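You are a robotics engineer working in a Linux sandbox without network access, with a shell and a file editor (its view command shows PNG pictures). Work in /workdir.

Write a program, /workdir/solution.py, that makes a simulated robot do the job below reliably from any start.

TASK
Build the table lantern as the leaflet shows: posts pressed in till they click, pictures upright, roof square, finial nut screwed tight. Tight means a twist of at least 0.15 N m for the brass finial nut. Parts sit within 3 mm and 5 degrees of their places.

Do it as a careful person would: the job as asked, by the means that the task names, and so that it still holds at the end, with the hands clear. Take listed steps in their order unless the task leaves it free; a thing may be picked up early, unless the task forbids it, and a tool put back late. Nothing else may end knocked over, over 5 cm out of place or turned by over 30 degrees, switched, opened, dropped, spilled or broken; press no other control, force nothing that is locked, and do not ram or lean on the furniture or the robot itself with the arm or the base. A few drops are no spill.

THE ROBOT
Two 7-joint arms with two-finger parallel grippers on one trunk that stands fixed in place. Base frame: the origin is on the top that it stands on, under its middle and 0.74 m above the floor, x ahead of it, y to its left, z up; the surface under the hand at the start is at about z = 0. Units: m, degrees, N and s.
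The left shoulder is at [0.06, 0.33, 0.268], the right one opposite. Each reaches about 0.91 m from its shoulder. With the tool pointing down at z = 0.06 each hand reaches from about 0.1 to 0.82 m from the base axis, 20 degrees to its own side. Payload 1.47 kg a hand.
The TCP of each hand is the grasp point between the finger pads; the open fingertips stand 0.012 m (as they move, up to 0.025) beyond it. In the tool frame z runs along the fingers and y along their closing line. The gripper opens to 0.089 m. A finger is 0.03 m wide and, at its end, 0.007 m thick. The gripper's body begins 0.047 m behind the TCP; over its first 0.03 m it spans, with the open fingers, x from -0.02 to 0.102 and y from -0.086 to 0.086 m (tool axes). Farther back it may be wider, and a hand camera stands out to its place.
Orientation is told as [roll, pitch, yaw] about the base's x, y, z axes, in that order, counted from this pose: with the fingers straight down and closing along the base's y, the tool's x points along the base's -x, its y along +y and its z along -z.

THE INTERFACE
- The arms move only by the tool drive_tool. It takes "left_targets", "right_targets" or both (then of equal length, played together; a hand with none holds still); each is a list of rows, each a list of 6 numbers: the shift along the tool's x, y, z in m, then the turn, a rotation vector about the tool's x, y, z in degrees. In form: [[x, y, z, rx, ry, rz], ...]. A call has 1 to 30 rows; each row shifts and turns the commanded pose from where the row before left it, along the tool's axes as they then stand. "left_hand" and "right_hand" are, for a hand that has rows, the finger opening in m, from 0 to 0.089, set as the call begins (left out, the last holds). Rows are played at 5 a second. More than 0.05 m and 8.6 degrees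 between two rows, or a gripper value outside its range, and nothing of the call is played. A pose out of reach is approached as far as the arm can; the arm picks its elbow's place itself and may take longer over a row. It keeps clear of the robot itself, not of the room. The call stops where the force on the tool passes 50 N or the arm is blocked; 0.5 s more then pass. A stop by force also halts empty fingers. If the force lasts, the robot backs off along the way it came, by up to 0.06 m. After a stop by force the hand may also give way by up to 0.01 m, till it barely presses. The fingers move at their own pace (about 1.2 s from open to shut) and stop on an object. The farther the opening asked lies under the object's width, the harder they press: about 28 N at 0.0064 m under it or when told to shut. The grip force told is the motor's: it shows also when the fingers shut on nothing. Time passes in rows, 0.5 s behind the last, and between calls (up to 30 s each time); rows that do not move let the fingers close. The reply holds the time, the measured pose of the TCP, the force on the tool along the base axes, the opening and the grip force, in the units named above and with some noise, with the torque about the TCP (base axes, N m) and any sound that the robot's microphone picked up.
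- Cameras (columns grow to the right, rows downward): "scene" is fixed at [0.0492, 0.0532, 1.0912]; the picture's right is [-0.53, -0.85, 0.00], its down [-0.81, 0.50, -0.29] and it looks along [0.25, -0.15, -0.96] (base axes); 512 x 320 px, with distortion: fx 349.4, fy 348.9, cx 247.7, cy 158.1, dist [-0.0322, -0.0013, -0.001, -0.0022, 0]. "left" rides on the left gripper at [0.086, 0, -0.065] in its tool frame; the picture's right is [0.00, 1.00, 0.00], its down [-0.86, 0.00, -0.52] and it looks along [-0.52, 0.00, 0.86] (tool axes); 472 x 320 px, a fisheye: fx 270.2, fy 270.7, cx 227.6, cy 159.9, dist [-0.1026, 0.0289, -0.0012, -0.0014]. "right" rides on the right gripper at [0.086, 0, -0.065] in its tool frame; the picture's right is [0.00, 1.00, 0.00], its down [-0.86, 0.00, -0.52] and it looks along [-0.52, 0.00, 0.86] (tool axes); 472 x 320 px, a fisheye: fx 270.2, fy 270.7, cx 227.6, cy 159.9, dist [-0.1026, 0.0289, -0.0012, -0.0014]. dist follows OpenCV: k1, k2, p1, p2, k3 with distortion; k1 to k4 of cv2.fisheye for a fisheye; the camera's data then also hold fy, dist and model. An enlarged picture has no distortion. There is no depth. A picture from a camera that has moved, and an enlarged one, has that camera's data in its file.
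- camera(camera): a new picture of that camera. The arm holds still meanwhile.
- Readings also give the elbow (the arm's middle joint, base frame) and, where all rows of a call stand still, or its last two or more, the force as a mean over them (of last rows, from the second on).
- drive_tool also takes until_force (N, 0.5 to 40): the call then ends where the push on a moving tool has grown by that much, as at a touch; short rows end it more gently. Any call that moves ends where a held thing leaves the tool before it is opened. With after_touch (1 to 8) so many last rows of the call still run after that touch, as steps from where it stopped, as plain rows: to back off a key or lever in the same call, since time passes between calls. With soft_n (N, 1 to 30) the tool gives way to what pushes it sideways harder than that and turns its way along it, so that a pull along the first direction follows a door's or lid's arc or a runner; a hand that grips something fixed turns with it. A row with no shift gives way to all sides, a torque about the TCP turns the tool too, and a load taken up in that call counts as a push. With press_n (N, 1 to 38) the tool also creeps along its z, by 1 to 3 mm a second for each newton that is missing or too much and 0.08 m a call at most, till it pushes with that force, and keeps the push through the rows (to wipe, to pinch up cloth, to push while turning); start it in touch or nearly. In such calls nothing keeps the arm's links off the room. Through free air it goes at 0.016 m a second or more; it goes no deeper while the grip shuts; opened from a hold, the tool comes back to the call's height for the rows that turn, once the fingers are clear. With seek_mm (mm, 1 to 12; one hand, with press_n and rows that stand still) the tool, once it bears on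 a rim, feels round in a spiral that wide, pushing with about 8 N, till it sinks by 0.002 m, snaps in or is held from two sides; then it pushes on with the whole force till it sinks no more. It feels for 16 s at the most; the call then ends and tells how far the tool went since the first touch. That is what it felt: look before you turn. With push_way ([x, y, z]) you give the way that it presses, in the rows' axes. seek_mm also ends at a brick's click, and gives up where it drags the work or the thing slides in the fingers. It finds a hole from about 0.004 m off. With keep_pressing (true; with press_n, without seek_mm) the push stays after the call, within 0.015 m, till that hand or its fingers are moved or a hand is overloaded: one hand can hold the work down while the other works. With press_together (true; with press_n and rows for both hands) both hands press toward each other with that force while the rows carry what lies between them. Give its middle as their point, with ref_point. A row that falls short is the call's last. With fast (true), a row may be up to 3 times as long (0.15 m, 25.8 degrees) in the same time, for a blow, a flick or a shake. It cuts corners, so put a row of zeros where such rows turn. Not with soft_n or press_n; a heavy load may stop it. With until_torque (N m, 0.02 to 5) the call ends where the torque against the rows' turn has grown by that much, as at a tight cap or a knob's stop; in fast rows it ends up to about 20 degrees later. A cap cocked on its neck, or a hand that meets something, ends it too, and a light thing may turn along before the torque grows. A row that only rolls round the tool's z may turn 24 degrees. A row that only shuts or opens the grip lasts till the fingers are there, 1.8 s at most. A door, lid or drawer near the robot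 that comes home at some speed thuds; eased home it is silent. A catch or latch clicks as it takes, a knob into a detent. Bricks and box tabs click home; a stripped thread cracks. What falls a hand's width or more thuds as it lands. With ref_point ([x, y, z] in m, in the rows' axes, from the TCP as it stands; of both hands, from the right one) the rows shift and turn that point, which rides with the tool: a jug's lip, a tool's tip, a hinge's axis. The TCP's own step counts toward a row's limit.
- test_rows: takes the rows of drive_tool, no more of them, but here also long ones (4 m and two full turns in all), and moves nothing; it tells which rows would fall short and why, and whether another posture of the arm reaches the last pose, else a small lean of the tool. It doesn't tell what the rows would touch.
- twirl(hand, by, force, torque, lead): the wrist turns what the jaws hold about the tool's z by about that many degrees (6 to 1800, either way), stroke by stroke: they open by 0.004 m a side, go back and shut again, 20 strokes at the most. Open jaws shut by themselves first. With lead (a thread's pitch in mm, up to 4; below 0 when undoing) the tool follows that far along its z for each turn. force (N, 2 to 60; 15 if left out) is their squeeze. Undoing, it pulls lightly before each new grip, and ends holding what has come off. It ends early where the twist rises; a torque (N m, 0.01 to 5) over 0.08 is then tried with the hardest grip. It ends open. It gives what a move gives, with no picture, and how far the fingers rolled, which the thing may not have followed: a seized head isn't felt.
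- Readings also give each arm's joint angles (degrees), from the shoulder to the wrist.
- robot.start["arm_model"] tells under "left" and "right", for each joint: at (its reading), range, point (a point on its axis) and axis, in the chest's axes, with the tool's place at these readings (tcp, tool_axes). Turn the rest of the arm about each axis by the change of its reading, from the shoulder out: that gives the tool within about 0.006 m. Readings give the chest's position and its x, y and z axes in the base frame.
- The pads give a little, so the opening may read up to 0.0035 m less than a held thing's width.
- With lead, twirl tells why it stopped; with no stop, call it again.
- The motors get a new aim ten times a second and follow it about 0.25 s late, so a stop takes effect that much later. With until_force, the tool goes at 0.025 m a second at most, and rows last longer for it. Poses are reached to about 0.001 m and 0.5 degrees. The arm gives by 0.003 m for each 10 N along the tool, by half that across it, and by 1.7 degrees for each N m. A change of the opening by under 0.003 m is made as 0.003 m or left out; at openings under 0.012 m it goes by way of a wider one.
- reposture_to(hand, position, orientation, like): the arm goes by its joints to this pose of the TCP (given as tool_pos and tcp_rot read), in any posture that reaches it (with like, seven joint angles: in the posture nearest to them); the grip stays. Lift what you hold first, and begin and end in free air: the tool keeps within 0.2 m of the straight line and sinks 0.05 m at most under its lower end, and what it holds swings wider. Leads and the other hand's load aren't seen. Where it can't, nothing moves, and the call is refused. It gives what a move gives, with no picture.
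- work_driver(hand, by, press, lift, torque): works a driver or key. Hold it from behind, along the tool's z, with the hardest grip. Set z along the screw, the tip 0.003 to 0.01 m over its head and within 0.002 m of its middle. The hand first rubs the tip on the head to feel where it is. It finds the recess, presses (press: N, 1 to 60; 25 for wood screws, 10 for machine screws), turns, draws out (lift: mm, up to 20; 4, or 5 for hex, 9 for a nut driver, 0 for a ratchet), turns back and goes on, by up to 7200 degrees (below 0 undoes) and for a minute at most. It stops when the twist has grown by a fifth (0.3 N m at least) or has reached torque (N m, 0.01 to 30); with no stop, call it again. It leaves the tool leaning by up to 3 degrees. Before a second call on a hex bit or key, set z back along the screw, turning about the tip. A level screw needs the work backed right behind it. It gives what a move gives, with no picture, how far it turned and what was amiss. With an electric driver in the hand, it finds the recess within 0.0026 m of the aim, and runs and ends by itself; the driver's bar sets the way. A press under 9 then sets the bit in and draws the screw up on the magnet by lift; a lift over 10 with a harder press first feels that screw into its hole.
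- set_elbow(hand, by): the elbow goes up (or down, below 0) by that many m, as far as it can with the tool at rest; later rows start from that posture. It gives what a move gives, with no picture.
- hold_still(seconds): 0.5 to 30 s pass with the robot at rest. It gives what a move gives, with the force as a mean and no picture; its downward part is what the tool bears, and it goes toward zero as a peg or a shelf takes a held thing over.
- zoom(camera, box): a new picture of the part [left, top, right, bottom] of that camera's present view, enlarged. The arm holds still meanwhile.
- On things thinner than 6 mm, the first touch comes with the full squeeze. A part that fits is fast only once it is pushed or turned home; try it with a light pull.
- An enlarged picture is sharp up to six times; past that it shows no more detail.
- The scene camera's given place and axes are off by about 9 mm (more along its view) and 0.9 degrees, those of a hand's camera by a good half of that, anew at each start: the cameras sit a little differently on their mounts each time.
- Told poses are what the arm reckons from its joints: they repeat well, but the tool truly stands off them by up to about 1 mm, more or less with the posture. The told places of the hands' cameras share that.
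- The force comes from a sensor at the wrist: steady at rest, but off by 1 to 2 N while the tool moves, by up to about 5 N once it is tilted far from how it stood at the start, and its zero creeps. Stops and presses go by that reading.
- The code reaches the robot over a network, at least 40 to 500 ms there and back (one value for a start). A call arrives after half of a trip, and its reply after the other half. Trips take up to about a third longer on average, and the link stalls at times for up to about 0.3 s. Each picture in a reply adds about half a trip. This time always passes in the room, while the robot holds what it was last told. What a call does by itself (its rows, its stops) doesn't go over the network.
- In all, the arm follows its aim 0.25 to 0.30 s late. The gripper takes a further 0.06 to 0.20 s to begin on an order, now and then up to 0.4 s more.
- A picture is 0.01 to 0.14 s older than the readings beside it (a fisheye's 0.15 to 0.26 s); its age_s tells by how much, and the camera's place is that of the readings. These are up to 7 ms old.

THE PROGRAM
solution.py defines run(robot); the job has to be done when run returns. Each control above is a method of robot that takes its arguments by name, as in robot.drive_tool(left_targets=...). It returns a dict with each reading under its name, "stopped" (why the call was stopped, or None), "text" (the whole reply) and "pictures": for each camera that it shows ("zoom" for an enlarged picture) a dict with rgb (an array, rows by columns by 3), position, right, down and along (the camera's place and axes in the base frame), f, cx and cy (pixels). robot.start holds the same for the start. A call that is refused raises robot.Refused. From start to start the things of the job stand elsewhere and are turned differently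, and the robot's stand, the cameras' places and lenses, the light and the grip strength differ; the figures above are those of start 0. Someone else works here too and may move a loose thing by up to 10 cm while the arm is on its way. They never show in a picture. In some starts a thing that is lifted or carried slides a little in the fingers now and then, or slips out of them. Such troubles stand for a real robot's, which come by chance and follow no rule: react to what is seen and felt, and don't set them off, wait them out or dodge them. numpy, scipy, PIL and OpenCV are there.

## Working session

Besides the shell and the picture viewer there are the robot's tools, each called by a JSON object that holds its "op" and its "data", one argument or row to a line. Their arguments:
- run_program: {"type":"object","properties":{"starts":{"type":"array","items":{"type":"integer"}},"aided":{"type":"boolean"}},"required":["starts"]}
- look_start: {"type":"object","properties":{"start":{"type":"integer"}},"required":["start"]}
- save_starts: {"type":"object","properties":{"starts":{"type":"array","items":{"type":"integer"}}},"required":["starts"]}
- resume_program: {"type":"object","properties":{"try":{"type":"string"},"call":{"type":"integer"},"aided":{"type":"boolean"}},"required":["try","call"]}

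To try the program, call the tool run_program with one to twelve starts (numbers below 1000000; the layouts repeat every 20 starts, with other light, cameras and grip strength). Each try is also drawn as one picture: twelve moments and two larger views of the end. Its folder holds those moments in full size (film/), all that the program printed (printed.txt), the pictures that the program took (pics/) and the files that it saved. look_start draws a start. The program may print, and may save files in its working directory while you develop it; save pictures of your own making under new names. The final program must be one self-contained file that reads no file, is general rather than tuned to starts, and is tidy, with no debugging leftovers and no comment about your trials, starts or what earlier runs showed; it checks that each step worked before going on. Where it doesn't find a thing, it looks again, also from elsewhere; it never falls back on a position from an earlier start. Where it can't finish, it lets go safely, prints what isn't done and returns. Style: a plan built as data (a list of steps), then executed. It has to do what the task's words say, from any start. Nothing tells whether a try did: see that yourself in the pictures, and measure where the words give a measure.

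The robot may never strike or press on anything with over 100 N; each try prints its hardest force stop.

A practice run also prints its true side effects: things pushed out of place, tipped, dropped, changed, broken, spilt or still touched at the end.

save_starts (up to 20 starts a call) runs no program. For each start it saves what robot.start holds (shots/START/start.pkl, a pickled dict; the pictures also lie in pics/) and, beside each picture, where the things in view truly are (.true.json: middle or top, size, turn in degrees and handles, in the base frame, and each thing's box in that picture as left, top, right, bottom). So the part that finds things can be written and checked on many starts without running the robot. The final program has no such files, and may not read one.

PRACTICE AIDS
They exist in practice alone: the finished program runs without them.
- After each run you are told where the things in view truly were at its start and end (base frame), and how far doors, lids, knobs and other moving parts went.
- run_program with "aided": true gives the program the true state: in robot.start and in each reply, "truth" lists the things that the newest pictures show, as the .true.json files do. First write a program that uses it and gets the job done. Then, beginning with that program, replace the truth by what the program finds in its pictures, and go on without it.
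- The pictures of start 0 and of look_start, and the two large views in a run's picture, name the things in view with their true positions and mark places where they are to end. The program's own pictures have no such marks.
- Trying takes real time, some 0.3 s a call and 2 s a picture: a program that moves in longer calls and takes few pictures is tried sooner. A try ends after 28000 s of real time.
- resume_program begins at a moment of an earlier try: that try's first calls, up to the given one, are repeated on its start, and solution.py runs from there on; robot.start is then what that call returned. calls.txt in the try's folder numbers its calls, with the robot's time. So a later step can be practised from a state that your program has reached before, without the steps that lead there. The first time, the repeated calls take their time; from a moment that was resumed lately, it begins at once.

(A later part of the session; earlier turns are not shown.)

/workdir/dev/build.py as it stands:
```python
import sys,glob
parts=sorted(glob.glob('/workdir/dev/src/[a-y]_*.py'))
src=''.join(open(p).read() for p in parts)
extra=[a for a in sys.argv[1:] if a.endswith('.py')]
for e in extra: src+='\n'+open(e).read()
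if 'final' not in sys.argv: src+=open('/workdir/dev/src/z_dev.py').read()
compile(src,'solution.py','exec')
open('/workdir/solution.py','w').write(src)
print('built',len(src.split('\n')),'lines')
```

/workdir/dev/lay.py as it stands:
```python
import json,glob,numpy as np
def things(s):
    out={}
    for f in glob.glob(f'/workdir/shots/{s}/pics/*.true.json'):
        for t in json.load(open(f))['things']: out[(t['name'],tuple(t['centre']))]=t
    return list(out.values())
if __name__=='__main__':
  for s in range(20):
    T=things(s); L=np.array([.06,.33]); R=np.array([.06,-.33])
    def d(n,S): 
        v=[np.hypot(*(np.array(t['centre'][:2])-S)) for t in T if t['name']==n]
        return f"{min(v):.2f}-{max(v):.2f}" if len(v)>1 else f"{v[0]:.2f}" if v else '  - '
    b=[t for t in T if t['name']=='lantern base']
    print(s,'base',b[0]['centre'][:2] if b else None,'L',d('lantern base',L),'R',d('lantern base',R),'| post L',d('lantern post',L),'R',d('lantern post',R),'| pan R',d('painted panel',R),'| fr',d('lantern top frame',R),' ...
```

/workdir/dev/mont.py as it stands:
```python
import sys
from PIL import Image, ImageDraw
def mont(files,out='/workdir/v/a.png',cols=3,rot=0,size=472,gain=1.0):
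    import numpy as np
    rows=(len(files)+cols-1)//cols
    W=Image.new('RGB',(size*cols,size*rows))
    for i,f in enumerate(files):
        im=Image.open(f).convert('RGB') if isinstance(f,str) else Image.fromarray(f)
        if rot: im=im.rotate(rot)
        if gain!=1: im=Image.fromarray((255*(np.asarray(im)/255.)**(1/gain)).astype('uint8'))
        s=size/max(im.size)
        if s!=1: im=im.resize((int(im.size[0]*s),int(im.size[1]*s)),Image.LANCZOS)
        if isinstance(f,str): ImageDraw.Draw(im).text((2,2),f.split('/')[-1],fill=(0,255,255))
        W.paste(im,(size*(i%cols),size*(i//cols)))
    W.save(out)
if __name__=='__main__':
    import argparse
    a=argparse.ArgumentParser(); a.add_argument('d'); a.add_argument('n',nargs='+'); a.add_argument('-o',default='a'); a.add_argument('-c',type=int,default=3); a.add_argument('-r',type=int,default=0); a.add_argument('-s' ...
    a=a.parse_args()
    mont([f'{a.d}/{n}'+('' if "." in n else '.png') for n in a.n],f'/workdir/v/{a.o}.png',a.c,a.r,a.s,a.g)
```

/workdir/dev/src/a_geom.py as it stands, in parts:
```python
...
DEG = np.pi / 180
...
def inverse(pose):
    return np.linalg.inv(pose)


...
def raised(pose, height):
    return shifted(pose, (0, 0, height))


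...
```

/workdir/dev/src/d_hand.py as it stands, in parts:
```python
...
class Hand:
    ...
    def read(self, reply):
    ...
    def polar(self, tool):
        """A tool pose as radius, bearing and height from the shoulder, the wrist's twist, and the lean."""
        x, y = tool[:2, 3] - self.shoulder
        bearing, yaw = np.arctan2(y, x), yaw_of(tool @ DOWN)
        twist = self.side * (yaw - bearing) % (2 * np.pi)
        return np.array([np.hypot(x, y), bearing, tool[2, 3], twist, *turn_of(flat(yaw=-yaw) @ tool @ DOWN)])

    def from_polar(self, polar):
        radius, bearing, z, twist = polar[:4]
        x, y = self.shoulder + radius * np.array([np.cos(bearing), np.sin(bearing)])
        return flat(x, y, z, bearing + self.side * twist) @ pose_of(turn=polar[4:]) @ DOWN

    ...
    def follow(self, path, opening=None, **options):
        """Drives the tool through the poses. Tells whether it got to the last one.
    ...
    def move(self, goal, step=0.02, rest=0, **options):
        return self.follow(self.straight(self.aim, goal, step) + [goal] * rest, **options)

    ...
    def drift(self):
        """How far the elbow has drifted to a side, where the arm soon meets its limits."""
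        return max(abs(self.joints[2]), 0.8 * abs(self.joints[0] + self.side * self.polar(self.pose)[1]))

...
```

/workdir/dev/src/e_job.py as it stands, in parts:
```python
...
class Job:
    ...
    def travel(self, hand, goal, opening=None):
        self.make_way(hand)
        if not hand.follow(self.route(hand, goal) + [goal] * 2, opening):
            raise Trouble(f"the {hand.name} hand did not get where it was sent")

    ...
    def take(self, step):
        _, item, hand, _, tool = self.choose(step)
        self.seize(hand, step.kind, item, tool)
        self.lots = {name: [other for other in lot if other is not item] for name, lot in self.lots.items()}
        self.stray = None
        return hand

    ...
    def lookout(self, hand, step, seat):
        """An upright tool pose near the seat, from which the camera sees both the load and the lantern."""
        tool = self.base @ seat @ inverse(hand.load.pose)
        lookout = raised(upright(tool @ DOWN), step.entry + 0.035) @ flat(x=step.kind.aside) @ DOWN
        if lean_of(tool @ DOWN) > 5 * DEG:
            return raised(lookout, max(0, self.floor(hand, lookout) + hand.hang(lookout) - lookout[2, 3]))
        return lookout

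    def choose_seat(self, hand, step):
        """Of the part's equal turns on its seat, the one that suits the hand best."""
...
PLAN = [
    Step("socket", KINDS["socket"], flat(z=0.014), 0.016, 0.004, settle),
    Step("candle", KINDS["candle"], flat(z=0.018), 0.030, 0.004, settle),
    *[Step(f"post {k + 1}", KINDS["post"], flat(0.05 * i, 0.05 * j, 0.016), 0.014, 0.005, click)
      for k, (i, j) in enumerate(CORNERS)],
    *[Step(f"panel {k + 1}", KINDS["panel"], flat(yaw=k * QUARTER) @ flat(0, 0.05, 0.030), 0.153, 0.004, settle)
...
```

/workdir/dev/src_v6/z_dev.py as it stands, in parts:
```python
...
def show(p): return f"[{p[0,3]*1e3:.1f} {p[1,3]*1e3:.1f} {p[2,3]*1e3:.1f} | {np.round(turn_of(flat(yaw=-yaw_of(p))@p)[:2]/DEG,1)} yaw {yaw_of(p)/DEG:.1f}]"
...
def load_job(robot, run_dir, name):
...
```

```bash
cd /workdir; awk '/STEP finial/,0' runs/024_start53/dev.txt | cut -c1-330 | head -36
```

```text
STEP finial nut
  #275 488s drive r17  p=[272.2,-583.3,379.8] r=[-0.1,0.2,167.3] F=[0.2,0.1,0.3] T=[-0.01,0.03,-0.01] o=55.1 g=0.0 J=[-74,-29,17,118,8,90,-46] 
  #276 489s drive r2 right_hand=0.05 p=[272.3,-583.2,379.8] r=[-0.1,0.2,167.3] F=[0.2,0.0,0.4] T=[0.0,0.03,-0.01] o=50.4 g=0.0 J=[-74,-29,17,118,8,90,-46] 
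    chose right [219.8 70.7 31.0 | [ -0. -15.] yaw -75.0] lean 15 polar [  0.43 143.26] room 23.9 cost 34.7
  #278 496s drive r30 right_hand=0.05 p=[215.5,89.9,133.4] r=[-0.1,-15.1,-74.9] F=[0.4,-0.6,0.4] T=[0.11,0.06,-0.01] o=50.4 g=0.0 J=[-42,-33,107,116,24,68,-52] 
  #279 497s drive r3 right_hand=0.05 p=[214.3,89.6,105.4] r=[-0.1,-15.0,-74.9] F=[0.3,0.2,0.5] T=[0.01,0.05,-0.01] o=50.4 g=0.1 J=[-44,-35,110,118,26,65,-53] 
    fit 280 NUT [217.7 70.3 0.0 | [0. 0.] yaw 0.0] d=[-2.  -0.4  0. ] [0. 0. 0.] score 0.92 n 61
  #281 498s drive r2  p=[215.3,79.6,66.7] r=[-0.1,-15.0,-74.9] F=[0.5,-0.5,0.2] T=[0.09,0.07,-0.01] o=50.4 g=0.1 J=[-46,-38,114,121,30,59,-55] 
  #282 500s drive r2 until_force=6 p=[217.5,70.1,31.1] r=[-0.1,-15.0,-74.9] F=[0.3,0.0,0.4] T=[0.02,0.04,-0.02] o=50.4 g=0.1 J=[-49,-40,118,123,33,54,-57] 
  #283 502s drive r2 right_hand=0.0 p=[217.4,70.3,31.1] r=[-0.1,-15.0,-74.9] F=[0.2,0.0,0.8] T=[0.02,0.03,-0.01] o=25.6 g=27.0 J=[-49,-40,118,123,33,54,-57] 
  #284 503s drive r4  p=[217.5,70.4,61.1] r=[-0.1,-15.0,-74.9] F=[-0.2,-0.4,-0.6] T=[0.07,-0.03,0.0] o=25.6 g=26.7 J=[-46,-37,114,123,30,58,-56] 
  #286 508s drive r16  p=[226.1,-54.9,307.0] r=[0.2,0.0,-83.9] F=[0.4,0.0,0.1] T=[0.01,0.07,0.0] o=25.6 g=27.1 J=[3,-44,39,131,26,86,-64] 
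    fit 287 NUT [225.1 -46.7 277.1 | [ 0.2 15. ] yaw -83.9] d=[-0.3 -0.2  8.1] [ 0. -0. -0.] score 0.91 n 32
    in hand moved [ 0.3 -0.1 -0.1] [-0. -0.  0.]
    fit 288 BASE+SOCK+CAND+POST+PANE+FRAM+ROOF [227.0 -55.5 -0.0 | [0. 0.] yaw -174.4] d=[-0.5  0.5 -0. ] [ 0.   0.  -0.2] score 0.76 n 104
  #289 511s drive r6  p=[226.9,-55.6,303.0] r=[0.0,-14.7,-84.4] F=[0.1,0.0,0.0] T=[0.03,0.01,0.0] o=25.6 g=26.7 J=[-2,-37,50,123,16,92,-57] 
  #290 512s drive r3  p=[227.0,-55.8,278.7] r=[-0.1,-14.7,-84.4] F=[0.4,-0.3,0.0] T=[0.07,0.06,-0.02] o=25.6 g=26.7 J=[-3,-38,52,127,17,88,-57] 
  #291 513s drive r10 until_force=4 p=[227.0,-55.0,267.0] r=[-0.1,-15.2,-84.3] F=[0.1,-0.8,1.2] T=[0.07,0.09,-0.01] o=25.6 g=26.7 J=[-3,-37,53,128,17,87,-56] stopped in row 5 (right hand): FORCE
    touch [-0.3 0.5 6.0 | [-0.2  0. ] yaw 0.1]
  #292 515s drive r2 right_hand=0.05 p=[227.0,-55.0,267.0] r=[-0.1,-15.2,-84.3] F=[0.4,-0.4,0.6] T=[0.1,0.06,-0.01] o=50.0 g=0.1 J=[-3,-37,53,128,17,87,-56] 
  #293 517s drive r6  p=[226.8,-55.5,349.2] r=[0.1,-15.0,-84.4] F=[0.5,-0.4,0.4] T=[0.09,0.07,-0.02] o=50.0 g=0.1 J=[-4,-36,49,115,14,99,-57] 
finial nut: no nut is within reach
=== state r293 at call 293
  #294 521s drive r17  p=[271.2,-582.7,379.8] r=[-0.1,0.2,166.8] F=[0.6,0.1,0.4] T=[0.0,0.09,0.0] o=50.0 g=0.1 J=[-52,-28,1,118,1,90,-38] 
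  #296 528s drive r27 right_hand=0.089 p=[369.5,-156.5,410.3] r=[0.2,19.9,-14.6] F=[0.1,-0.6,0.8] T=[0.09,-0.03,-0.04] o=88.9 g=0.1 J=[2,-9,16,95,14,110,-145] 
  #299 532s drive r16 right_hand=0.089 p=[266.8,-429.4,410.0] r=[0.0,20.1,-108.4] F=[0.3,-0.1,0.6] T=[0.0,0.05,0.01] o=88.9 g=0.0 J=[-33,-41,-8,122,14,105,-107] 
  #302 535s drive r13 right_hand=0.089 p=[314.7,-213.1,409.9] r=[0.0,20.0,-179.0] F=[0.9,-0.1,0.7] T=[0.02,0.15,0.0] o=88.9 g=0.1 J=[-51,-75,28,129,40,102,-24] 
  #305 538s drive r12 right_hand=0.089 p=[415.5,-473.0,410.0] r=[-0.2,19.8,-168.5] F=[0.5,0.2,0.8] T=[-0.03,0.11,0.0] o=88.9 g=0.1 J=[-67,-34,25,119,30,82,-58] 
  #307 540s drive r6  p=[272.5,-582.6,379.5] r=[0.0,0.1,163.7] F=[0.2,-0.3,0.3] T=[0.06,0.02,0.0] o=88.9 g=0.0 J=[-80,-30,21,118,10,91,-45] 
  #309 545s drive l21 left_hand=0.089 p=[360.7,37.5,408.0] r=[0.4,19.7,0.6] F=[-0.1,0.5,-0.3] T=[-0.05,-0.03,0.01] o=88.9 g=0.1 J=[23,4,14,81,11,110,-139] 
  #312 549s drive l14 left_hand=0.089 p=[261.0,303.4,408.4] r=[0.1,20.0,79.1] F=[0.1,-0.1,-0.4] T=[0.01,-0.02,-0.02] o=88.9 g=0.2 J=[-5,-46,-6,125,15,107,-106] 
  #315 553s drive l15 left_hand=0.089 p=[295.9,-1.5,407.3] r=[-0.3,20.1,164.3] F=[0.1,0.0,-0.3] T=[0.01,-0.01,0.0] o=88.9 g=0.1 J=[-31,-62,48,113,44,91,0] 
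  #318 556s drive l10 left_hand=0.089 p=[339.1,235.2,408.7] r=[0.0,20.1,155.5] F=[0.2,0.1,-0.8] T=[-0.01,-0.02,-0.01] o=88.9 g=0.1 J=[-29,-57,21,131,30,87,-36] 
    find BASE+SOCK+CAND+POST+PANE+FRAM+ROOF 1 1.36 [227.1 -56.3 0.0 | [0. 0.] yaw 95.6] moved 1
    find LEAFLET 1 1.69 [595.4 -156.2 0.0 | [0. 0.] yaw -3.2] moved 8
    find PANEL_HOLDER 1 0.89 [286.1 -262.6 0.0 | [0. 0.] yaw 99.2] moved 3
```

```bash
cd /workdir && for s in 40 49 52; do echo == $s; grep -B5 "did not get where" runs/024_start$s/dev.txt | cut -c1-420; done
```

```text
== 40
  #240 436s drive r3  p=[192.7,-491.1,106.4] r=[0.0,0.1,99.1] F=[0.1,0.7,-0.1] T=[-0.1,0.01,-0.01] o=30.0 g=0.2 J=[-46,-49,-7,176,-6,53,35] 
  #241 439s drive r3 until_force=6 p=[192.5,-490.6,46.7] r=[-0.1,0.0,98.7] F=[0.1,0.5,0.1] T=[-0.08,0.02,0.0] o=30.0 g=0.2 J=[-46,-33,-8,181,-8,32,35] 
  #242 441s drive r2 right_hand=0.0 p=[192.5,-490.5,46.6] r=[0.0,0.0,98.7] F=[0.4,0.6,0.2] T=[-0.1,0.02,0.0] o=6.1 g=27.3 J=[-46,-33,-8,181,-8,32,36] 
  #243 443s drive r4  p=[192.2,-490.3,76.5] r=[0.0,0.1,98.7] F=[0.1,0.6,-1.7] T=[-0.11,0.03,0.0] o=6.1 g=26.6 J=[-46,-43,-7,179,-7,44,35] 
  #245 444s drive r26  p=[192.9,-490.5,188.4] r=[-0.1,0.3,98.6] F=[-0.2,0.4,-0.1] T=[-0.06,-0.04,-0.01] o=0.0 g=22.6 J=[-45,-58,-5,166,-5,71,36] stopped in row 5 (right hand): the held thing left the tool; the commanded pose is now the measured one
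top frame: the right hand did not get where it was sent
--
  #289 557s drive r3  p=[194.0,-491.3,107.7] r=[-0.4,0.1,-171.8] F=[0.1,0.3,-0.1] T=[-0.03,0.02,0.0] o=30.0 g=0.1 J=[-46,-49,-7,176,-6,53,-54] 
  #290 560s drive r4 until_force=6 p=[194.2,-491.6,48.7] r=[0.0,-0.1,-171.8] F=[0.1,0.6,0.3] T=[-0.09,0.02,0.0] o=30.0 g=0.0 J=[-46,-33,-8,180,-8,33,-54] 
  #291 562s drive r2 right_hand=0.0 p=[194.0,-491.5,48.6] r=[0.0,-0.1,-171.8] F=[-0.1,0.5,-0.2] T=[-0.1,0.0,0.0] o=6.1 g=27.0 J=[-46,-33,-8,180,-8,33,-54] 
  #292 563s drive r4  p=[193.6,-490.9,78.7] r=[0.1,-0.2,-171.8] F=[0.0,0.7,-1.7] T=[-0.09,-0.01,-0.01] o=6.1 g=27.3 J=[-45,-43,-7,179,-7,44,-54] 
  #294 566s drive r26  p=[269.4,-448.1,262.9] r=[-0.1,0.0,-141.7] F=[-0.4,0.7,0.2] T=[-0.1,-0.06,0.0] o=0.0 g=22.3 J=[-30,-49,0,150,0,79,-68] heard: thud / stopped in row 12 (right hand): the held thing left the tool; the commanded pose is now the measured one
top frame: the right hand did not get where it was sent
--
  #356 703s drive r2  p=[457.1,-535.8,77.8] r=[0.1,-0.2,71.1] F=[0.0,0.5,0.0] T=[-0.07,0.0,-0.01] o=54.8 g=0.0 J=[-78,15,51,132,-19,40,95] 
  #357 705s drive r2 until_force=6 p=[456.9,-537.3,53.5] r=[0.1,-0.2,71.2] F=[0.2,0.5,0.2] T=[-0.08,0.03,0.0] o=54.8 g=0.1 J=[-75,19,47,132,-23,37,98] 
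  #358 706s drive r2 right_hand=0.0 p=[456.9,-537.3,53.7] r=[0.1,-0.2,71.2] F=[0.4,0.6,0.2] T=[-0.11,-0.07,0.01] o=30.0 g=28.0 J=[-75,19,47,132,-23,37,98] 
  #359 708s drive r4  p=[456.8,-537.3,84.1] r=[0.1,-0.1,71.1] F=[-0.1,0.9,-1.1] T=[-0.14,-0.01,-0.01] o=30.0 g=27.7 J=[-80,15,53,132,-18,41,94] 
  #361 709s drive r30  p=[456.9,-537.0,177.4] r=[0.1,-0.1,71.1] F=[0.1,0.4,-0.5] T=[-0.07,0.02,-0.01] o=0.0 g=17.5 J=[-85,-1,57,126,2,54,80] stopped in row 4 (right hand): the held thing left the tool; the commanded pose is now the measured one
roof: the right hand did not get where it was sent
== 49
  #268 584s drive r2  p=[560.8,-549.8,78.5] r=[0.1,-0.1,161.7] F=[-0.7,0.0,-0.1] T=[0.0,-0.1,0.01] o=54.8 g=0.0 J=[-64,34,46,108,-31,51,15] 
  #269 586s drive r2 until_force=6 p=[561.7,-549.4,54.2] r=[0.1,0.0,161.8] F=[-0.7,-0.1,-0.1] T=[0.02,-0.11,0.02] o=54.8 g=0.0 J=[-62,37,43,108,-33,48,17] 
  #270 588s drive r2 right_hand=0.0 p=[561.6,-549.4,54.4] r=[0.1,0.0,161.8] F=[-0.6,-0.5,-0.2] T=[0.08,-0.22,-0.03] o=30.0 g=27.6 J=[-62,37,43,108,-34,48,17] 
  #271 590s drive r4  p=[561.4,-549.8,84.8] r=[0.1,0.1,161.7] F=[-1.0,-0.4,-0.4] T=[0.05,-0.16,0.01] o=30.4 g=0.1 J=[-65,34,47,108,-32,52,16] 
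  #273 591s drive r29  p=[562.2,-549.8,92.4] r=[0.2,0.2,161.8] F=[-0.7,0.1,0.4] T=[0.0,-0.09,0.01] o=0.0 g=22.4 J=[-65,34,47,107,-31,53,15] stopped in row 1 (right hand): the held thing left the tool; the commanded pose is now the measured one
roof: the right hand did not get where it was sent
== 52
  #163 282s drive r2  p=[255.8,-410.8,179.6] r=[2.2,-0.1,104.6] F=[0.0,-0.5,0.3] T=[0.07,-0.01,-0.01] o=24.0 g=0.1 J=[-27,-53,5,165,3,70,51] 
  #164 285s drive r3 until_force=6 p=[254.6,-410.9,132.8] r=[2.2,-0.1,104.7] F=[-0.2,-0.4,0.3] T=[0.06,-0.03,0.0] o=24.0 g=0.1 J=[-26,-50,6,172,4,60,51] 
  #165 287s drive r2 right_hand=0.0 p=[254.4,-410.9,132.7] r=[2.3,-0.1,104.7] F=[-0.6,-0.7,0.2] T=[0.06,0.08,0.03] o=3.5 g=25.6 J=[-26,-50,6,172,4,60,51] 
  #166 288s drive r4  p=[254.4,-411.2,162.7] r=[2.1,0.0,104.6] F=[-0.1,-0.5,-0.2] T=[0.07,-0.03,-0.01] o=3.5 g=24.9 J=[-27,-53,5,168,3,66,50] 
  #168 290s drive r29  p=[253.5,-411.3,300.1] r=[2.0,0.1,104.6] F=[0.0,-0.3,0.0] T=[0.05,-0.01,-0.01] o=0.0 g=21.3 J=[-28,-54,4,146,2,89,50] stopped in row 5 (right hand): the held thing left the tool; the commanded pose is now the measured one
panel 1: the right hand did not get where it was sent
--
  #309 558s drive r2  p=[390.1,-627.5,78.0] r=[-0.1,-0.1,128.1] F=[0.5,-1.0,0.2] T=[0.17,0.07,0.0] o=54.8 g=0.0 J=[-158,-22,116,132,30,42,-12] 
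  #310 560s drive r2 until_force=6 p=[390.0,-627.7,53.5] r=[-0.2,0.0,128.1] F=[0.3,-0.9,0.1] T=[0.15,0.04,0.0] o=54.8 g=0.0 J=[-162,-25,120,132,35,40,-15] 
  #311 561s drive r2 right_hand=0.0 p=[390.0,-627.6,53.7] r=[-0.1,0.0,128.1] F=[0.3,-1.2,0.4] T=[0.12,0.08,0.03] o=30.0 g=28.8 J=[-162,-25,120,132,35,40,-15] 
  #312 563s drive r4  p=[389.9,-627.1,83.7] r=[-0.2,0.0,128.2] F=[0.3,-1.2,-0.9] T=[0.19,0.03,0.0] o=30.0 g=27.8 J=[-156,-21,113,132,29,43,-11] 
  #314 570s drive r30  p=[206.2,-153.3,336.6] r=[-1.6,1.7,158.0] F=[27.7,14.1,9.1] T=[0.61,-0.62,-0.16] o=30.0 g=28.1 J=[-39,-82,32,134,39,119,10] the right upper arm leant on something,up to 31 N / hardest press of base,trunk or arm so far: 31 N
roof: the right hand did not get where it was sent
```

```bash
cd /workdir && awk '/STEP roof/,/finial nut: the lan/' runs/024_start52/dev.txt | cut -c1-260; grep -l "leant on" runs/02*/dev.txt
```

```text
STEP roof
    chose right [388.0 -628.9 54.0 | [0. 0.] yaw 127.9] lean 0 polar [  0.44 189.72] room 1258.9 cost 23.7
  #307 556s drive r24 right_hand=0.055 p=[388.4,-628.5,118.2] r=[-0.1,0.0,128.1] F=[0.2,-1.0,0.3] T=[0.17,0.02,0.0] o=54.8 g=0.1 J=[-149,-15,106,131,20,47,-5] 
    fit 308 ROOF [389.8 -627.4 0.0 | [0. 0.] yaw -52.0] d=[-0.1  2.4  0. ] [0.  0.  0.1] score 0.97 n 101
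  #309 558s drive r2  p=[390.1,-627.5,78.0] r=[-0.1,-0.1,128.1] F=[0.5,-1.0,0.2] T=[0.17,0.07,0.0] o=54.8 g=0.0 J=[-158,-22,116,132,30,42,-12] 
  #310 560s drive r2 until_force=6 p=[390.0,-627.7,53.5] r=[-0.2,0.0,128.1] F=[0.3,-0.9,0.1] T=[0.15,0.04,0.0] o=54.8 g=0.0 J=[-162,-25,120,132,35,40,-15] 
  #311 561s drive r2 right_hand=0.0 p=[390.0,-627.6,53.7] r=[-0.1,0.0,128.1] F=[0.3,-1.2,0.4] T=[0.12,0.08,0.03] o=30.0 g=28.8 J=[-162,-25,120,132,35,40,-15] 
  #312 563s drive r4  p=[389.9,-627.1,83.7] r=[-0.2,0.0,128.2] F=[0.3,-1.2,-0.9] T=[0.19,0.03,0.0] o=30.0 g=27.8 J=[-156,-21,113,132,29,43,-11] 
  #314 570s drive r30  p=[206.2,-153.3,336.6] r=[-1.6,1.7,158.0] F=[27.7,14.1,9.1] T=[0.61,-0.62,-0.16] o=30.0 g=28.1 J=[-39,-82,32,134,39,119,10] the right upper arm leant on something,up to 31 N / hardest press of base,trunk or arm so far: 31 N
roof: the right hand did not get where it was sent
=== state r314 at call 314
  #315 572s hold_ r0 seconds=1.5 p=[206.3,-153.4,336.5] r=[-1.6,1.7,157.9] F=[27.6,14.0,9.0] T=[0.6,-0.61,-0.16] o=30.0 g=28.2 J=[-39,-82,32,134,39,119,10] the right upper arm leant on something,up to 30 N / hardest press of base,trunk or arm so far: 31 N
  #316 576s drive r16  p=[264.0,-587.9,377.4] r=[2.2,0.2,109.7] F=[0.4,-0.9,-0.8] T=[0.15,0.05,0.0] o=29.7 g=27.7 J=[-89,-32,27,118,12,91,5] the right upper arm leant on something,up to 30 N / hardest press of base,trunk or arm so far: 31 N
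  #317 577s drive r1  p=[272.6,-582.3,380.1] r=[0.2,-0.4,110.2] F=[0.6,-0.9,-0.8] T=[0.14,0.09,0.0] o=29.7 g=27.9 J=[-89,-32,27,117,14,92,4] hardest press of base,trunk or arm so far: 31 N
  #318 578s drive r4  p=[272.5,-582.2,410.1] r=[0.2,-0.3,110.2] F=[0.2,-1.1,-0.7] T=[0.17,0.02,0.0] o=29.7 g=28.0 J=[-89,-30,26,111,13,97,5] hardest press of base,trunk or arm so far: 31 N
  #320 585s drive r30  p=[352.8,-230.9,333.1] r=[0.2,-0.2,-29.8] F=[0.3,-1.0,-0.8] T=[0.15,0.04,0.01] o=29.7 g=28.3 J=[-16,-38,24,129,15,86,-148] hardest press of base,trunk or arm so far: 31 N
  #321 587s drive r4  p=[347.8,-220.0,331.1] r=[-0.3,0.0,-22.4] F=[0.4,-1.1,-0.9] T=[0.17,0.06,0.0] o=29.7 g=27.8 J=[-14,-38,25,130,15,86,-153] hardest press of base,trunk or arm so far: 31 N
    fit 322 ROOF [345.5 -221.2 277.0 | [-0.3 -0. ] yaw -26.2] d=[-1.9 -1.7  7.6] [-0.  -0.  -3.8] score 0.54 n 91
    fit 322 ROOF [342.4 -219.8 280.1 | [-0.3  0.2] yaw -26.3] d=[-5.1 -1.6 10.7] [-0.   0.2 -3.9] score 0.55 n 91
    in hand moved [0. 0. 0.] [ 0.  0. -0.]
    fit 323 BASE+SOCK+CAND+POST+PANE+FRAM [271.3 -190.4 -0.0 | [0. 0.] yaw 68.5] d=[-1.7  0.5 -0. ] [0.  0.  0.8] score 0.78 n 54
  #324 590s drive r5  p=[271.7,-190.6,325.1] r=[-0.1,0.1,-21.5] F=[0.2,-1.0,-1.3] T=[0.15,0.03,0.0] o=29.7 g=28.1 J=[-8,-51,25,137,19,92,-150] hardest press of base,trunk or arm so far: 31 N
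  #325 591s drive r3  p=[271.9,-189.9,302.0] r=[-0.1,0.1,-21.4] F=[0.1,-1.0,-0.8] T=[0.16,0.01,0.0] o=29.7 g=28.3 J=[-8,-53,27,141,21,89,-150] hardest press of base,trunk or arm so far: 31 N
  #326 595s drive r17 until_force=4 p=[272.2,-190.3,239.9] r=[0.0,0.1,-21.4] F=[0.6,-1.0,0.2] T=[0.19,0.02,0.01] o=29.7 g=27.6 J=[-6,-53,30,151,24,80,-150] hardest press of base,trunk or arm so far: 31 N / stopped in row 15 (right hand): FORCE
    touch [-0.9 -0.4 0.2 | [ 0.  -0.1] yaw 0.1]
  #327 596s drive r10 until_force=9 p=[272.5,-190.2,239.9] r=[-0.1,0.1,-21.4] F=[0.1,-1.5,0.4] T=[0.23,0.01,0.0] o=29.7 g=27.8 J=[-6,-53,30,151,24,80,-150] hardest press of base,trunk or arm so far: 31 N / stopped in row 4 (right hand): FORCE
    touch [-1.2 -0.5 0.2 | [ 0.1 -0.1] yaw 0.1]
  #328 598s drive r2 right_hand=0.055 p=[272.1,-190.8,239.9] r=[-0.1,0.1,-21.4] F=[0.5,-0.9,0.3] T=[0.14,0.07,0.0] o=54.8 g=0.0 J=[-6,-53,30,151,24,80,-150] hardest press of base,trunk or arm so far: 31 N
  #329 600s drive r5  p=[271.7,-190.7,309.7] r=[-0.1,0.1,-21.4] F=[0.4,-1.0,0.2] T=[0.16,0.05,-0.01] o=54.8 g=0.1 J=[-8,-52,26,140,20,90,-150] hardest press of base,trunk or arm so far: 31 N
    fit 330 ROOF [270.1 -190.9 186.0 | [0. 0.] yaw 153.3] d=[ 0.9  0.9 -0. ] [ 0.   0.  -5.2] score 0.43 n 98
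=== state s12 at call 330
STEP finial nut
  #331 602s drive r2 right_hand=0.05 p=[271.7,-190.7,309.5] r=[-0.1,0.1,-21.4] F=[0.2,-1.0,0.1] T=[0.17,0.02,0.0] o=50.0 g=0.0 J=[-8,-52,26,140,20,90,-150] hardest press of base,trunk or arm so far: 31 N
    chose right [264.8 -36.0 28.0 | [0. 0.] yaw -105.0] lean 0 polar [  0.36 160.14] room 7.5 cost 24.5
  #333 607s drive r21 right_hand=0.05 p=[265.6,-35.7,105.2] r=[-0.1,0.0,-105.0] F=[0.5,-1.1,0.3] T=[0.18,0.07,0.0] o=50.0 g=0.0 J=[-29,-61,79,144,64,73,-67] hardest press of base,trunk or arm so far: 31 N
    fit 334 NUT [263.8 -37.0 0.0 | [0. 0.] yaw 0.0] d=[-1.  -1.1  0. ] [0. 0. 0.] score 0.92 n 53
  #335 609s drive r3  p=[264.7,-36.7,64.9] r=[-0.2,-0.1,-105.0] F=[0.0,-1.0,0.4] T=[0.16,0.0,0.01] o=50.0 g=0.2 J=[-31,-57,87,146,67,65,-68] hardest press of base,trunk or arm so far: 31 N
  #336 611s drive r2 until_force=6 p=[265.0,-37.6,27.9] r=[-0.1,0.0,-105.0] F=[0.4,-1.0,0.2] T=[0.15,0.04,0.0] o=50.0 g=0.1 J=[-36,-53,96,146,71,57,-69] hardest press of base,trunk or arm so far: 31 N
  #337 613s drive r2 right_hand=0.0 p=[264.9,-37.6,27.9] r=[-0.1,0.0,-104.9] F=[0.4,-1.1,0.3] T=[0.18,0.03,0.0] o=25.7 g=28.0 J=[-36,-53,96,146,71,57,-69] hardest press of base,trunk or arm so far: 31 N
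  #338 614s drive r4  p=[264.6,-37.2,58.0] r=[-0.2,0.0,-105.0] F=[0.2,-1.2,-0.5] T=[0.19,0.04,0.0] o=25.7 g=28.0 J=[-32,-52,89,146,66,60,-67] hardest press of base,trunk or arm so far: 31 N
  #340 619s drive r17  p=[270.0,-190.8,305.8] r=[0.3,0.0,-126.8] F=[0.2,-0.7,-0.3] T=[0.12,0.02,0.01] o=25.7 g=27.8 J=[-26,-62,34,139,30,97,-57] hardest press of base,trunk or arm so far: 31 N
    fit 341 NUT [269.4 -189.4 278.2 | [ 0.3 -0. ] yaw -126.8] d=[-0.5 -1.5  8.3] [0. 0. 0.] score 0.90 n 39
    in hand moved [ 0.5 -0.8 -0.3] [-0.  0. -0.]
    fit 342 BASE+SOCK+CAND+POST+PANE+FRAM+ROOF [274.7 -187.3 -0.0 | [0. 0.] yaw 66.3] d=[ 4.1 -2.1 -0. ] [ 0.   0.  -2.2] score 0.49 n 105
finial nut: the lantern is not where it was
runs/020_start17/dev.txt
runs/023_start32/dev.txt
runs/023_start36/dev.txt
runs/024_start52/dev.txt
```

View /workdir/runs/024_start52/film.png

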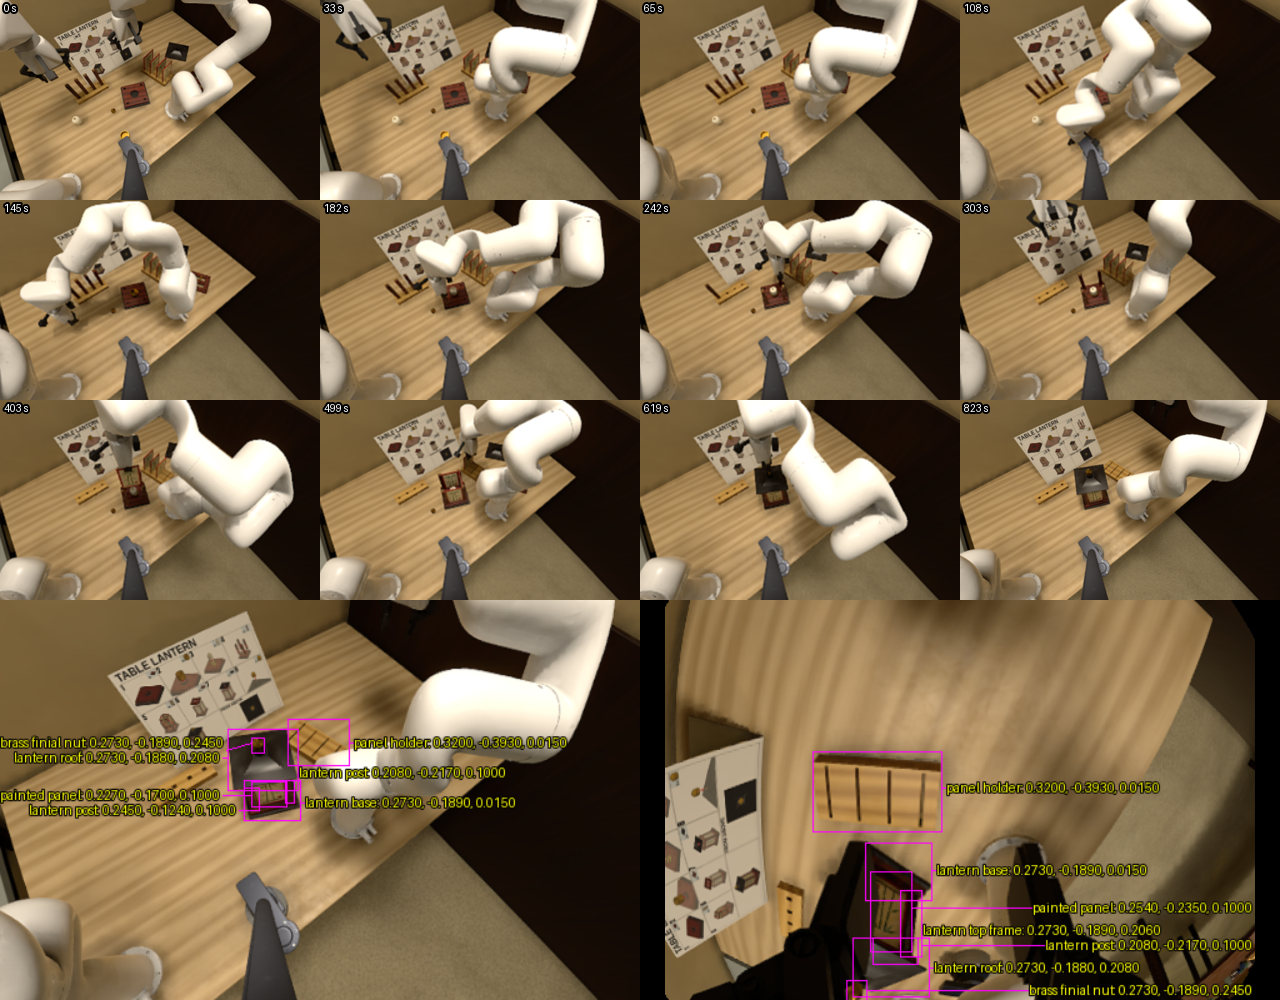

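```bash
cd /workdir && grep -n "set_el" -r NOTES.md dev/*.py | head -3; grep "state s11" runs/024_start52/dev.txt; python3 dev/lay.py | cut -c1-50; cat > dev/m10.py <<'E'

def run(robot):
    job = load_job(robot, '024_start52', 's11'); h = job.hands[0]; step = PLAN[11]
    def elbow(by=0.3):
        r = robot.set_elbow(hand='right', by=by); h.read(r); print('elbow', r['right_elbow'], 'drift', h.drift() / DEG, r['text'][:150].replace('\n', ' '), show(inverse(h.aim) @ h.pose))
    elbow()
    job.take(step); elbow()
    h.move(raised(h.aim, .03), .008)
    seat = job.choose_seat(h, step); look = job.lookout(h, step, seat)
    p = h.polar(look); p[0] = .33
    job.travel(h, h.from_polar(p)); elbow(); h.follow([h.aim] * 3); print(show(inverse(h.aim) @ h.pose))
    job.travel(h, look); elbow(); elbow()
    h.follow([h.aim] * 3); print(show(inverse(h.aim) @ h.pose))
E
python3 dev/build.py dev/m10.py
```

```text
=== state s11 at call 305
0 base [0.31, -0.115] L 0.51 R 0.33 | post L 0.32-
1 base [0.414, -0.15] L 0.60 R 0.40 | post L 0.37-
2 base [0.343, -0.06] L 0.48 R 0.39 | post L 0.37-
3 base [0.284, -0.016] L 0.41 R 0.39 | post L 0.44
4 base [0.221, -0.143] L 0.50 R 0.25 | post L 0.30
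5 base [0.257, -0.114] L 0.49 R 0.29 | post L 0.28
6 base [0.271, -0.053] L 0.44 R 0.35 | post L 0.38
7 base [0.19, -0.06] L 0.41 R 0.30 | post L 0.31-0
8 base [0.324, -0.195] L 0.59 R 0.30 | post L 0.38
9 base [0.256, -0.13] L 0.50 R 0.28 | post L 0.41-
10 base [0.301, -0.116] L 0.51 R 0.32 | post L 0.4
11 base [0.386, -0.054] L 0.50 R 0.43 | post L 0.3
12 base [0.273, -0.189] L 0.56 R 0.26 | post L 0.4
13 base [0.226, -0.057] L 0.42 R 0.32 | post L 0.3
14 base [0.452, -0.005] L 0.52 R 0.51 | post L 0.2
15 base [0.256, -0.096] L 0.47 R 0.31 | post L 0.3
16 base [0.333, -0.142] L 0.55 R 0.33 | post L 0.2
17 base [0.242, -0.244] L 0.60 R 0.20 | post L 0.4
18 base [0.321, -0.126] L 0.53 R 0.33 | post L 0.3
19 base [0.361, -0.116] L 0.54 R 0.37 | post L 0.3
built 1580 lines
```

{"op": "resume_program", "data": {
  "try": "024_start52",
  "call": 305,
  "aided": true
}}

```text
start 52: the program ran to its end; ended at 581 s after 18 calls; force stops 0; side effects: lamp roof is still touched; picture: runs/025_start52/film.png
truly, at the start (base frame, m): lantern base middle [0.273, -0.189, 0.015], turned 68.0 degrees; painted panel middle [0.252, -0.411, 0.076], turned -75.0 degrees; painted panel middle [0.295, -0.4, 0.076], turned -75.0 degrees; painted panel middle [0.341, -0.387, 0.076], turned -75.0 degrees; painted panel middle [0.387, -0.375, 0.076], turned -75.0 degrees; brass candle socket middle [0.102, -0.014, 0.017], turned -153.0 degrees; battery candle middle [0.318, 0.146, 0.04], turned 57.0 degrees; lantern top frame middle [0.111, -0.564, 0.036], turned -58.0 degrees; lantern roof middle [0.389, -0.627, 0.022], turned -142.0 degrees; lantern post middle [0.448, 0.081, 0.092], turned -90.0 degrees; lantern post middle [0.449, 0.031, 0.092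], turned -90.0 degrees; lantern post middle [0.449, -0.019, 0.092], turned -90.0 degrees; lantern post middle [0.449, -0.069, 0.092], turned -90.0 degrees; brass finial nut middle [0.264, -0.036, 0.015], turned 27.0 degrees; panel holder middle [0.32, -0.393, 0.015], turned -75.0 degrees; leaflet middle [0.617, -0.205, 0.133], turned -88.0 degrees
truly, at the end (base frame, m): lantern base middle [0.273, -0.189, 0.015], turned 68.0 degrees; painted panel middle [0.227, -0.17, 0.1], turned -112.0 degrees; painted panel middle [0.254, -0.235, 0.1], turned -22.0 degrees; painted panel middle [0.319, -0.208, 0.1], turned 68.0 degrees; painted panel middle [0.292, -0.142, 0.1], turned -22.0 degrees; brass candle socket middle [0.274, -0.189, 0.031], turned 81.0 degrees; battery candle middle [0.274, -0.188, 0.059], turned 34.0 degrees; lantern top frame middle [0.273, -0.189, 0.206], turned -22.0 degrees; lantern roof middle [0.197, -0.158, 0.299], turned -112.0 degrees; lantern post middle [0.338, -0.161, 0.1], turned -112.0 degrees; lantern post middle [0.3, -0.254, 0.1], turned -112.0 degrees; lantern post middle [0.208, -0.217, 0.1], turned -22.0 degrees; lantern post middle [0.245, -0.124, 0.1], turned -112.0 degrees; brass finial nut middle [0.264, -0.036, 0.015], turned 27.0 degrees; red tape gun middle [0.284, 0.784, 0.029], turned 10.0 degrees; panel holder middle [0.32, -0.393, 0.015], turned -75.0 degrees
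elbow [-0.1201, -0.3441, 0.505] drift 19.571899793120686 clock: 551.8 left_tool_pos: [0.273, 0.5826, 0.3814] left_tcp_rot: [-0.1, 0.1, -135.7] left_force: [0.0, 0.4, 0.5] left_torque: [-0.08, -0.02, 0
elbow [0.1501, -0.4008, 0.543] drift 7.0 clock: 564.1 left_tool_pos: [0.2729, 0.5825, 0.3814] left_tcp_rot: [-0.1, 0.2, -135.7] left_force: [-0.2, 0.3, 0.4] left_torque: [-0.06, -0.05, 0.01]  [-0.2 -0
elbow [-0.0221, -0.387, 0.548] drift 9.439546489861822 clock: 574.9 left_tool_pos: [0.273, 0.5826, 0.3814] left_tcp_rot: [-0.1, 0.2, -135.7] left_force: [-0.2, 0.4, 0.4] left_torque: [-0.07, -0.05, 0.
[-0.6 0.3 -0.5 | [0.1 0.1] yaw -0.0]
elbow [-0.093, -0.458, 0.4889] drift 7.805429750583328 clock: 579.2 left_tool_pos: [0.273, 0.5824, 0.3814] left_tcp_rot: [-0.1, 0.2, -135.7] left_force: [0.0, 0.6, 0.3] left_torque: [-0.11, -0.02, 0.0
elbow [-0.093, -0.458, 0.4889] drift 7.805429750583328 clock: 580.1 left_tool_pos: [0.273, 0.5824, 0.3815] left_tcp_rot: [-0.1, 0.2, -135.7] left_force: [0.0, 0.7, 0.3] left_torque: [-0.12, -0.02, 0.0
[-0.1 0.3 -0.1 | [0.1 0.2] yaw -0.0]
cpu 1
```

```bash
cd /workdir && cut -c1-250 runs/025_start52/dev.txt | grep -v "^elbow"; grep "^elbow" runs/025_start52/dev.txt | sed 's/.*\]  \[/[/'
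```

```text
  #306 552s set_e r0 by=0.3 p=[272.5,-190.6,322.5] r=[0.1,0.0,-112.5] F=[0.4,-1.0,0.2] T=[0.17,0.06,0.0] o=30.0 g=0.0 J=[9,-47,16,138,11,88,-48] right hand out of reach,approached as far as the arm can: row 1
    chose right [388.0 -628.9 54.0 | [0. 0.] yaw 127.9] lean 0 polar [  0.44 189.72] room 1258.9 cost 23.7
  #308 558s drive r24 right_hand=0.055 p=[388.3,-628.3,118.3] r=[0.1,0.0,128.0] F=[0.3,-1.0,0.3] T=[0.15,0.03,0.0] o=54.8 g=0.0 J=[-35,4,-7,132,1,44,9] 
    fit 309 ROOF [390.3 -627.4 0.0 | [0. 0.] yaw -51.9] d=[0.2 2.8 0. ] [0.  0.  0.2] score 0.99 n 101
  #310 559s drive r2  p=[390.9,-626.6,78.5] r=[0.1,-0.1,128.1] F=[0.4,-1.0,0.5] T=[0.16,0.05,0.0] o=54.8 g=0.0 J=[-35,9,-7,133,2,38,9] 
  #311 561s drive r2 until_force=6 p=[390.4,-627.0,53.5] r=[0.1,-0.1,128.0] F=[0.2,-1.1,0.2] T=[0.17,0.02,0.0] o=54.8 g=0.1 J=[-35,13,-7,134,3,34,8] 
  #312 563s drive r2 right_hand=0.0 p=[390.4,-627.0,53.7] r=[0.1,-0.1,128.1] F=[0.1,-0.3,1.4] T=[0.3,-0.1,0.08] o=30.0 g=27.8 J=[-35,12,-7,134,2,34,8] 
  #313 564s set_e r0 by=0.3 p=[390.3,-627.0,53.7] r=[0.1,0.0,128.0] F=[0.2,-1.2,0.4] T=[0.18,0.0,-0.01] o=30.0 g=27.7 J=[-35,12,-7,134,2,34,8] right hand out of reach,approached as far as the arm can: row 1
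  #314 566s drive r4  p=[390.6,-626.9,83.8] r=[0.1,-0.1,128.1] F=[0.4,-1.2,-0.9] T=[0.19,0.05,0.01] o=30.0 g=28.1 J=[-34,8,-7,133,2,39,9] 
  #316 572s drive r30  p=[266.2,-73.3,331.8] r=[-0.2,-0.3,157.8] F=[0.4,-1.0,-0.9] T=[0.17,0.04,0.0] o=30.0 g=28.0 J=[1,-38,35,126,21,87,51] 
  #317 573s drive r1  p=[266.2,-73.2,331.4] r=[0.0,0.2,157.8] F=[0.2,-1.1,-0.8] T=[0.18,0.01,0.0] o=30.0 g=27.3 J=[1,-39,36,126,21,87,51] 
  #318 575s set_e r0 by=0.3 p=[265.9,-73.0,331.2] r=[0.0,0.2,157.8] F=[0.6,-1.1,-1.0] T=[0.18,0.07,0.0] o=30.0 g=27.4 J=[40,-30,9,127,4,82,69] right hand out of reach,approached as far as the arm can: row 1
  #319 576s drive r3  p=[266.0,-73.1,331.5] r=[-0.1,0.2,157.8] F=[0.4,-1.1,-0.7] T=[0.18,0.06,0.0] o=30.0 g=27.8 J=[39,-30,9,127,4,82,69] 
[-0.6 0.3 -0.5 | [0.1 0.1] yaw -0.0]
  #320 578s drive r6  p=[197.6,-159.1,330.8] r=[-0.1,0.2,157.8] F=[0.4,-1.1,-0.8] T=[0.17,0.04,0.0] o=30.0 g=27.9 J=[41,-52,6,140,4,92,67] 
  #321 579s set_e r0 by=0.3 p=[197.7,-159.0,330.8] r=[-0.1,0.3,157.8] F=[0.3,-0.9,-0.9] T=[0.16,0.04,0.01] o=30.0 g=27.4 J=[41,-52,6,140,4,92,67] right hand out of reach,approached as far as the arm can: row 1
  #322 580s set_e r0 by=0.3 p=[197.7,-159.0,330.8] r=[-0.1,0.2,157.8] F=[0.2,-1.0,-0.9] T=[0.16,0.03,0.0] o=30.0 g=28.1 J=[41,-52,6,140,4,92,67] right hand out of reach,approached as far as the arm can: row 1
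  #323 581s drive r3  p=[197.7,-159.0,330.8] r=[-0.1,0.3,157.8] F=[0.4,-1.0,-0.9] T=[0.17,0.06,0.0] o=30.0 g=28.5 J=[41,-52,6,140,4,92,67] 
[-0.1 0.3 -0.1 | [0.1 0.2] yaw -0.0]
cpu 1
elbow [-0.1201, -0.3441, 0.505] drift 19.571899793120686 clock: 551.8 left_tool_pos: [0.273, 0.5826, 0.3814] left_tcp_rot: [-0.1, 0.1, -135.7] left_force: [0.0, 0.4, 0.5] left_torque: [-0.08, -0.02, 0.01] le [0.2 0.2 0.5 | [-0.1 -0. ] yaw 0.0]
[-0.2 -0.1 0.2 | [-0.1  0. ] yaw 0.1]
elbow [-0.0221, -0.387, 0.548] drift 9.439546489861822 clock: 574.9 left_tool_pos: [0.273, 0.5826, 0.3814] left_tcp_rot: [-0.1, 0.2, -135.7] left_force: [-0.2, 0.4, 0.4] left_torque: [-0.07, -0.05, 0.01] l [-0.9 0.3 -0.3 | [0.  0.2] yaw -0.0]
elbow [-0.093, -0.458, 0.4889] drift 7.805429750583328 clock: 579.2 left_tool_pos: [0.273, 0.5824, 0.3814] left_tcp_rot: [-0.1, 0.2, -135.7] left_force: [0.0, 0.6, 0.3] left_torque: [-0.11, -0.02, 0.01] le [-0.2 0.4 -0.1 | [0.1 0.3] yaw -0.0]
elbow [-0.093, -0.458, 0.4889] drift 7.805429750583328 clock: 580.1 left_tool_pos: [0.273, 0.5824, 0.3815] left_tcp_rot: [-0.1, 0.2, -135.7] left_force: [0.0, 0.7, 0.3] left_torque: [-0.12, -0.02, 0.01] le [-0.2 0.4 -0.1 | [0.1 0.2] yaw -0.0]
```

```bash
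cd /workdir && python3 dev/mont.py runs/024_start52/fits 322.jpg 330.jpg 342.jpg -s 470; for d in runs/02[24]_*; do echo -n "$d "; grep "fit [0-9]* \(ROOF\|FRAM\)" $d/dev.txt | sed 's/.*fit [0-9]* \(....\).*d=\[\(.*\)\] \[.* \([-0-9.]*\) *\] score \([0-9.]*\).*/\1(\3 \4)/' | tr '\n' ' '; echo; done | grep ROOF
```

```text
runs/022_start20 FRAM(-0. 0.94) FRAM(0.2 0.94) FRAM(-0.2 0.94) ROOF(0.2 0.95) ROOF(-0.2 0.97) ROOF(-0.2 0.83) 
runs/022_start22 FRAM(0.5 0.95) FRAM(-0.5 0.94) FRAM(0.1 0.95) ROOF(-0.1 0.90) ROOF(-0.2 0.96) ROOF(-0.2 0.96) ROOF(-0.7 0.98) ROOF(-0.4 0.95) 
runs/022_start27 FRAM(0.1 0.98) FRAM(-0. 0.97) FRAM(-0. 0.93) ROOF(0.1 0.90) ROOF(-0.1 0.97) ROOF(-0. 0.92) 
runs/022_start30 FRAM(0.1 0.97) FRAM(0.2 1.00) FRAM(-0.1 0.96) ROOF(0.1 0.97) ROOF(-0.2 0.97) ROOF(-0.1 0.86) 
runs/022_start31 FRAM(-0. 0.98) FRAM(0. 0.97) FRAM(0.1 0.96) ROOF(0.1 0.98) ROOF(-0.1 0.95) ROOF(1.8 0.87) 
runs/022_start37 FRAM(0.2 0.97) FRAM(-0.1 0.98) FRAM(-0.3 0.95) ROOF(0.1 0.98) ROOF(0.1 0.96) ROOF(-0. 0.95) 
runs/024_start40 FRAM(-0.2 0.85) FRAM(-0.1 0.75) FRAM(-0.1 0.52) FRAM(0.2 0.96) FRAM(-0.3 0.81) ROOF(0.5 0.94) ROOF(-0.3 0.94) ROOF(0.2 0.95) ROOF(0.3 0.71) 
runs/024_start43 FRAM(0. 0.91) FRAM(0.1 0.98) FRAM(0. 0.94) ROOF(0.1 0.95) ROOF(-0. 0.98) ROOF(-0.2 0.87) 
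runs/024_start49 FRAM(0.2 0.91) FRAM(-0.1 0.97) FRAM(-0. 0.93) ROOF(0. 0.87) ROOF(0.2 0.97) ROOF(-0.1 0.88) ROOF(-0.2 0.90) 
runs/024_start52 FRAM(0.5 0.97) FRAM(0.2 0.93) FRAM(0. 0.95) ROOF(0.1 0.97) ROOF(-3.8 0.54) ROOF(-3.9 0.55) ROOF(-5.2 0.43) 
runs/024_start53 FRAM(0.1 0.92) FRAM(-0.2 0.97) FRAM(0. 0.95) ROOF(0. 0.93) ROOF(-0.2 0.99) ROOF(-0.2 0.78) 
runs/024_start55 FRAM(0.2 0.91) FRAM(0. 0.94) FRAM(0.1 0.95) ROOF(-0.3 0.86) ROOF(0.3 0.97) ROOF(0. 0.83) 
runs/024_start56 FRAM(-0.1 0.95) FRAM(-0. 0.99) FRAM(-0.1 0.97) ROOF(0.2 0.92) ROOF(-0.5 0.93) ROOF(-0. 0.84) 
runs/024_start58 FRAM(-0.1 0.89) FRAM(0. 0.93) FRAM(0.3 0.94) ROOF(-0.1 0.91) ROOF(-0.1 0.96) ROOF(-0.3 0.84) 
```

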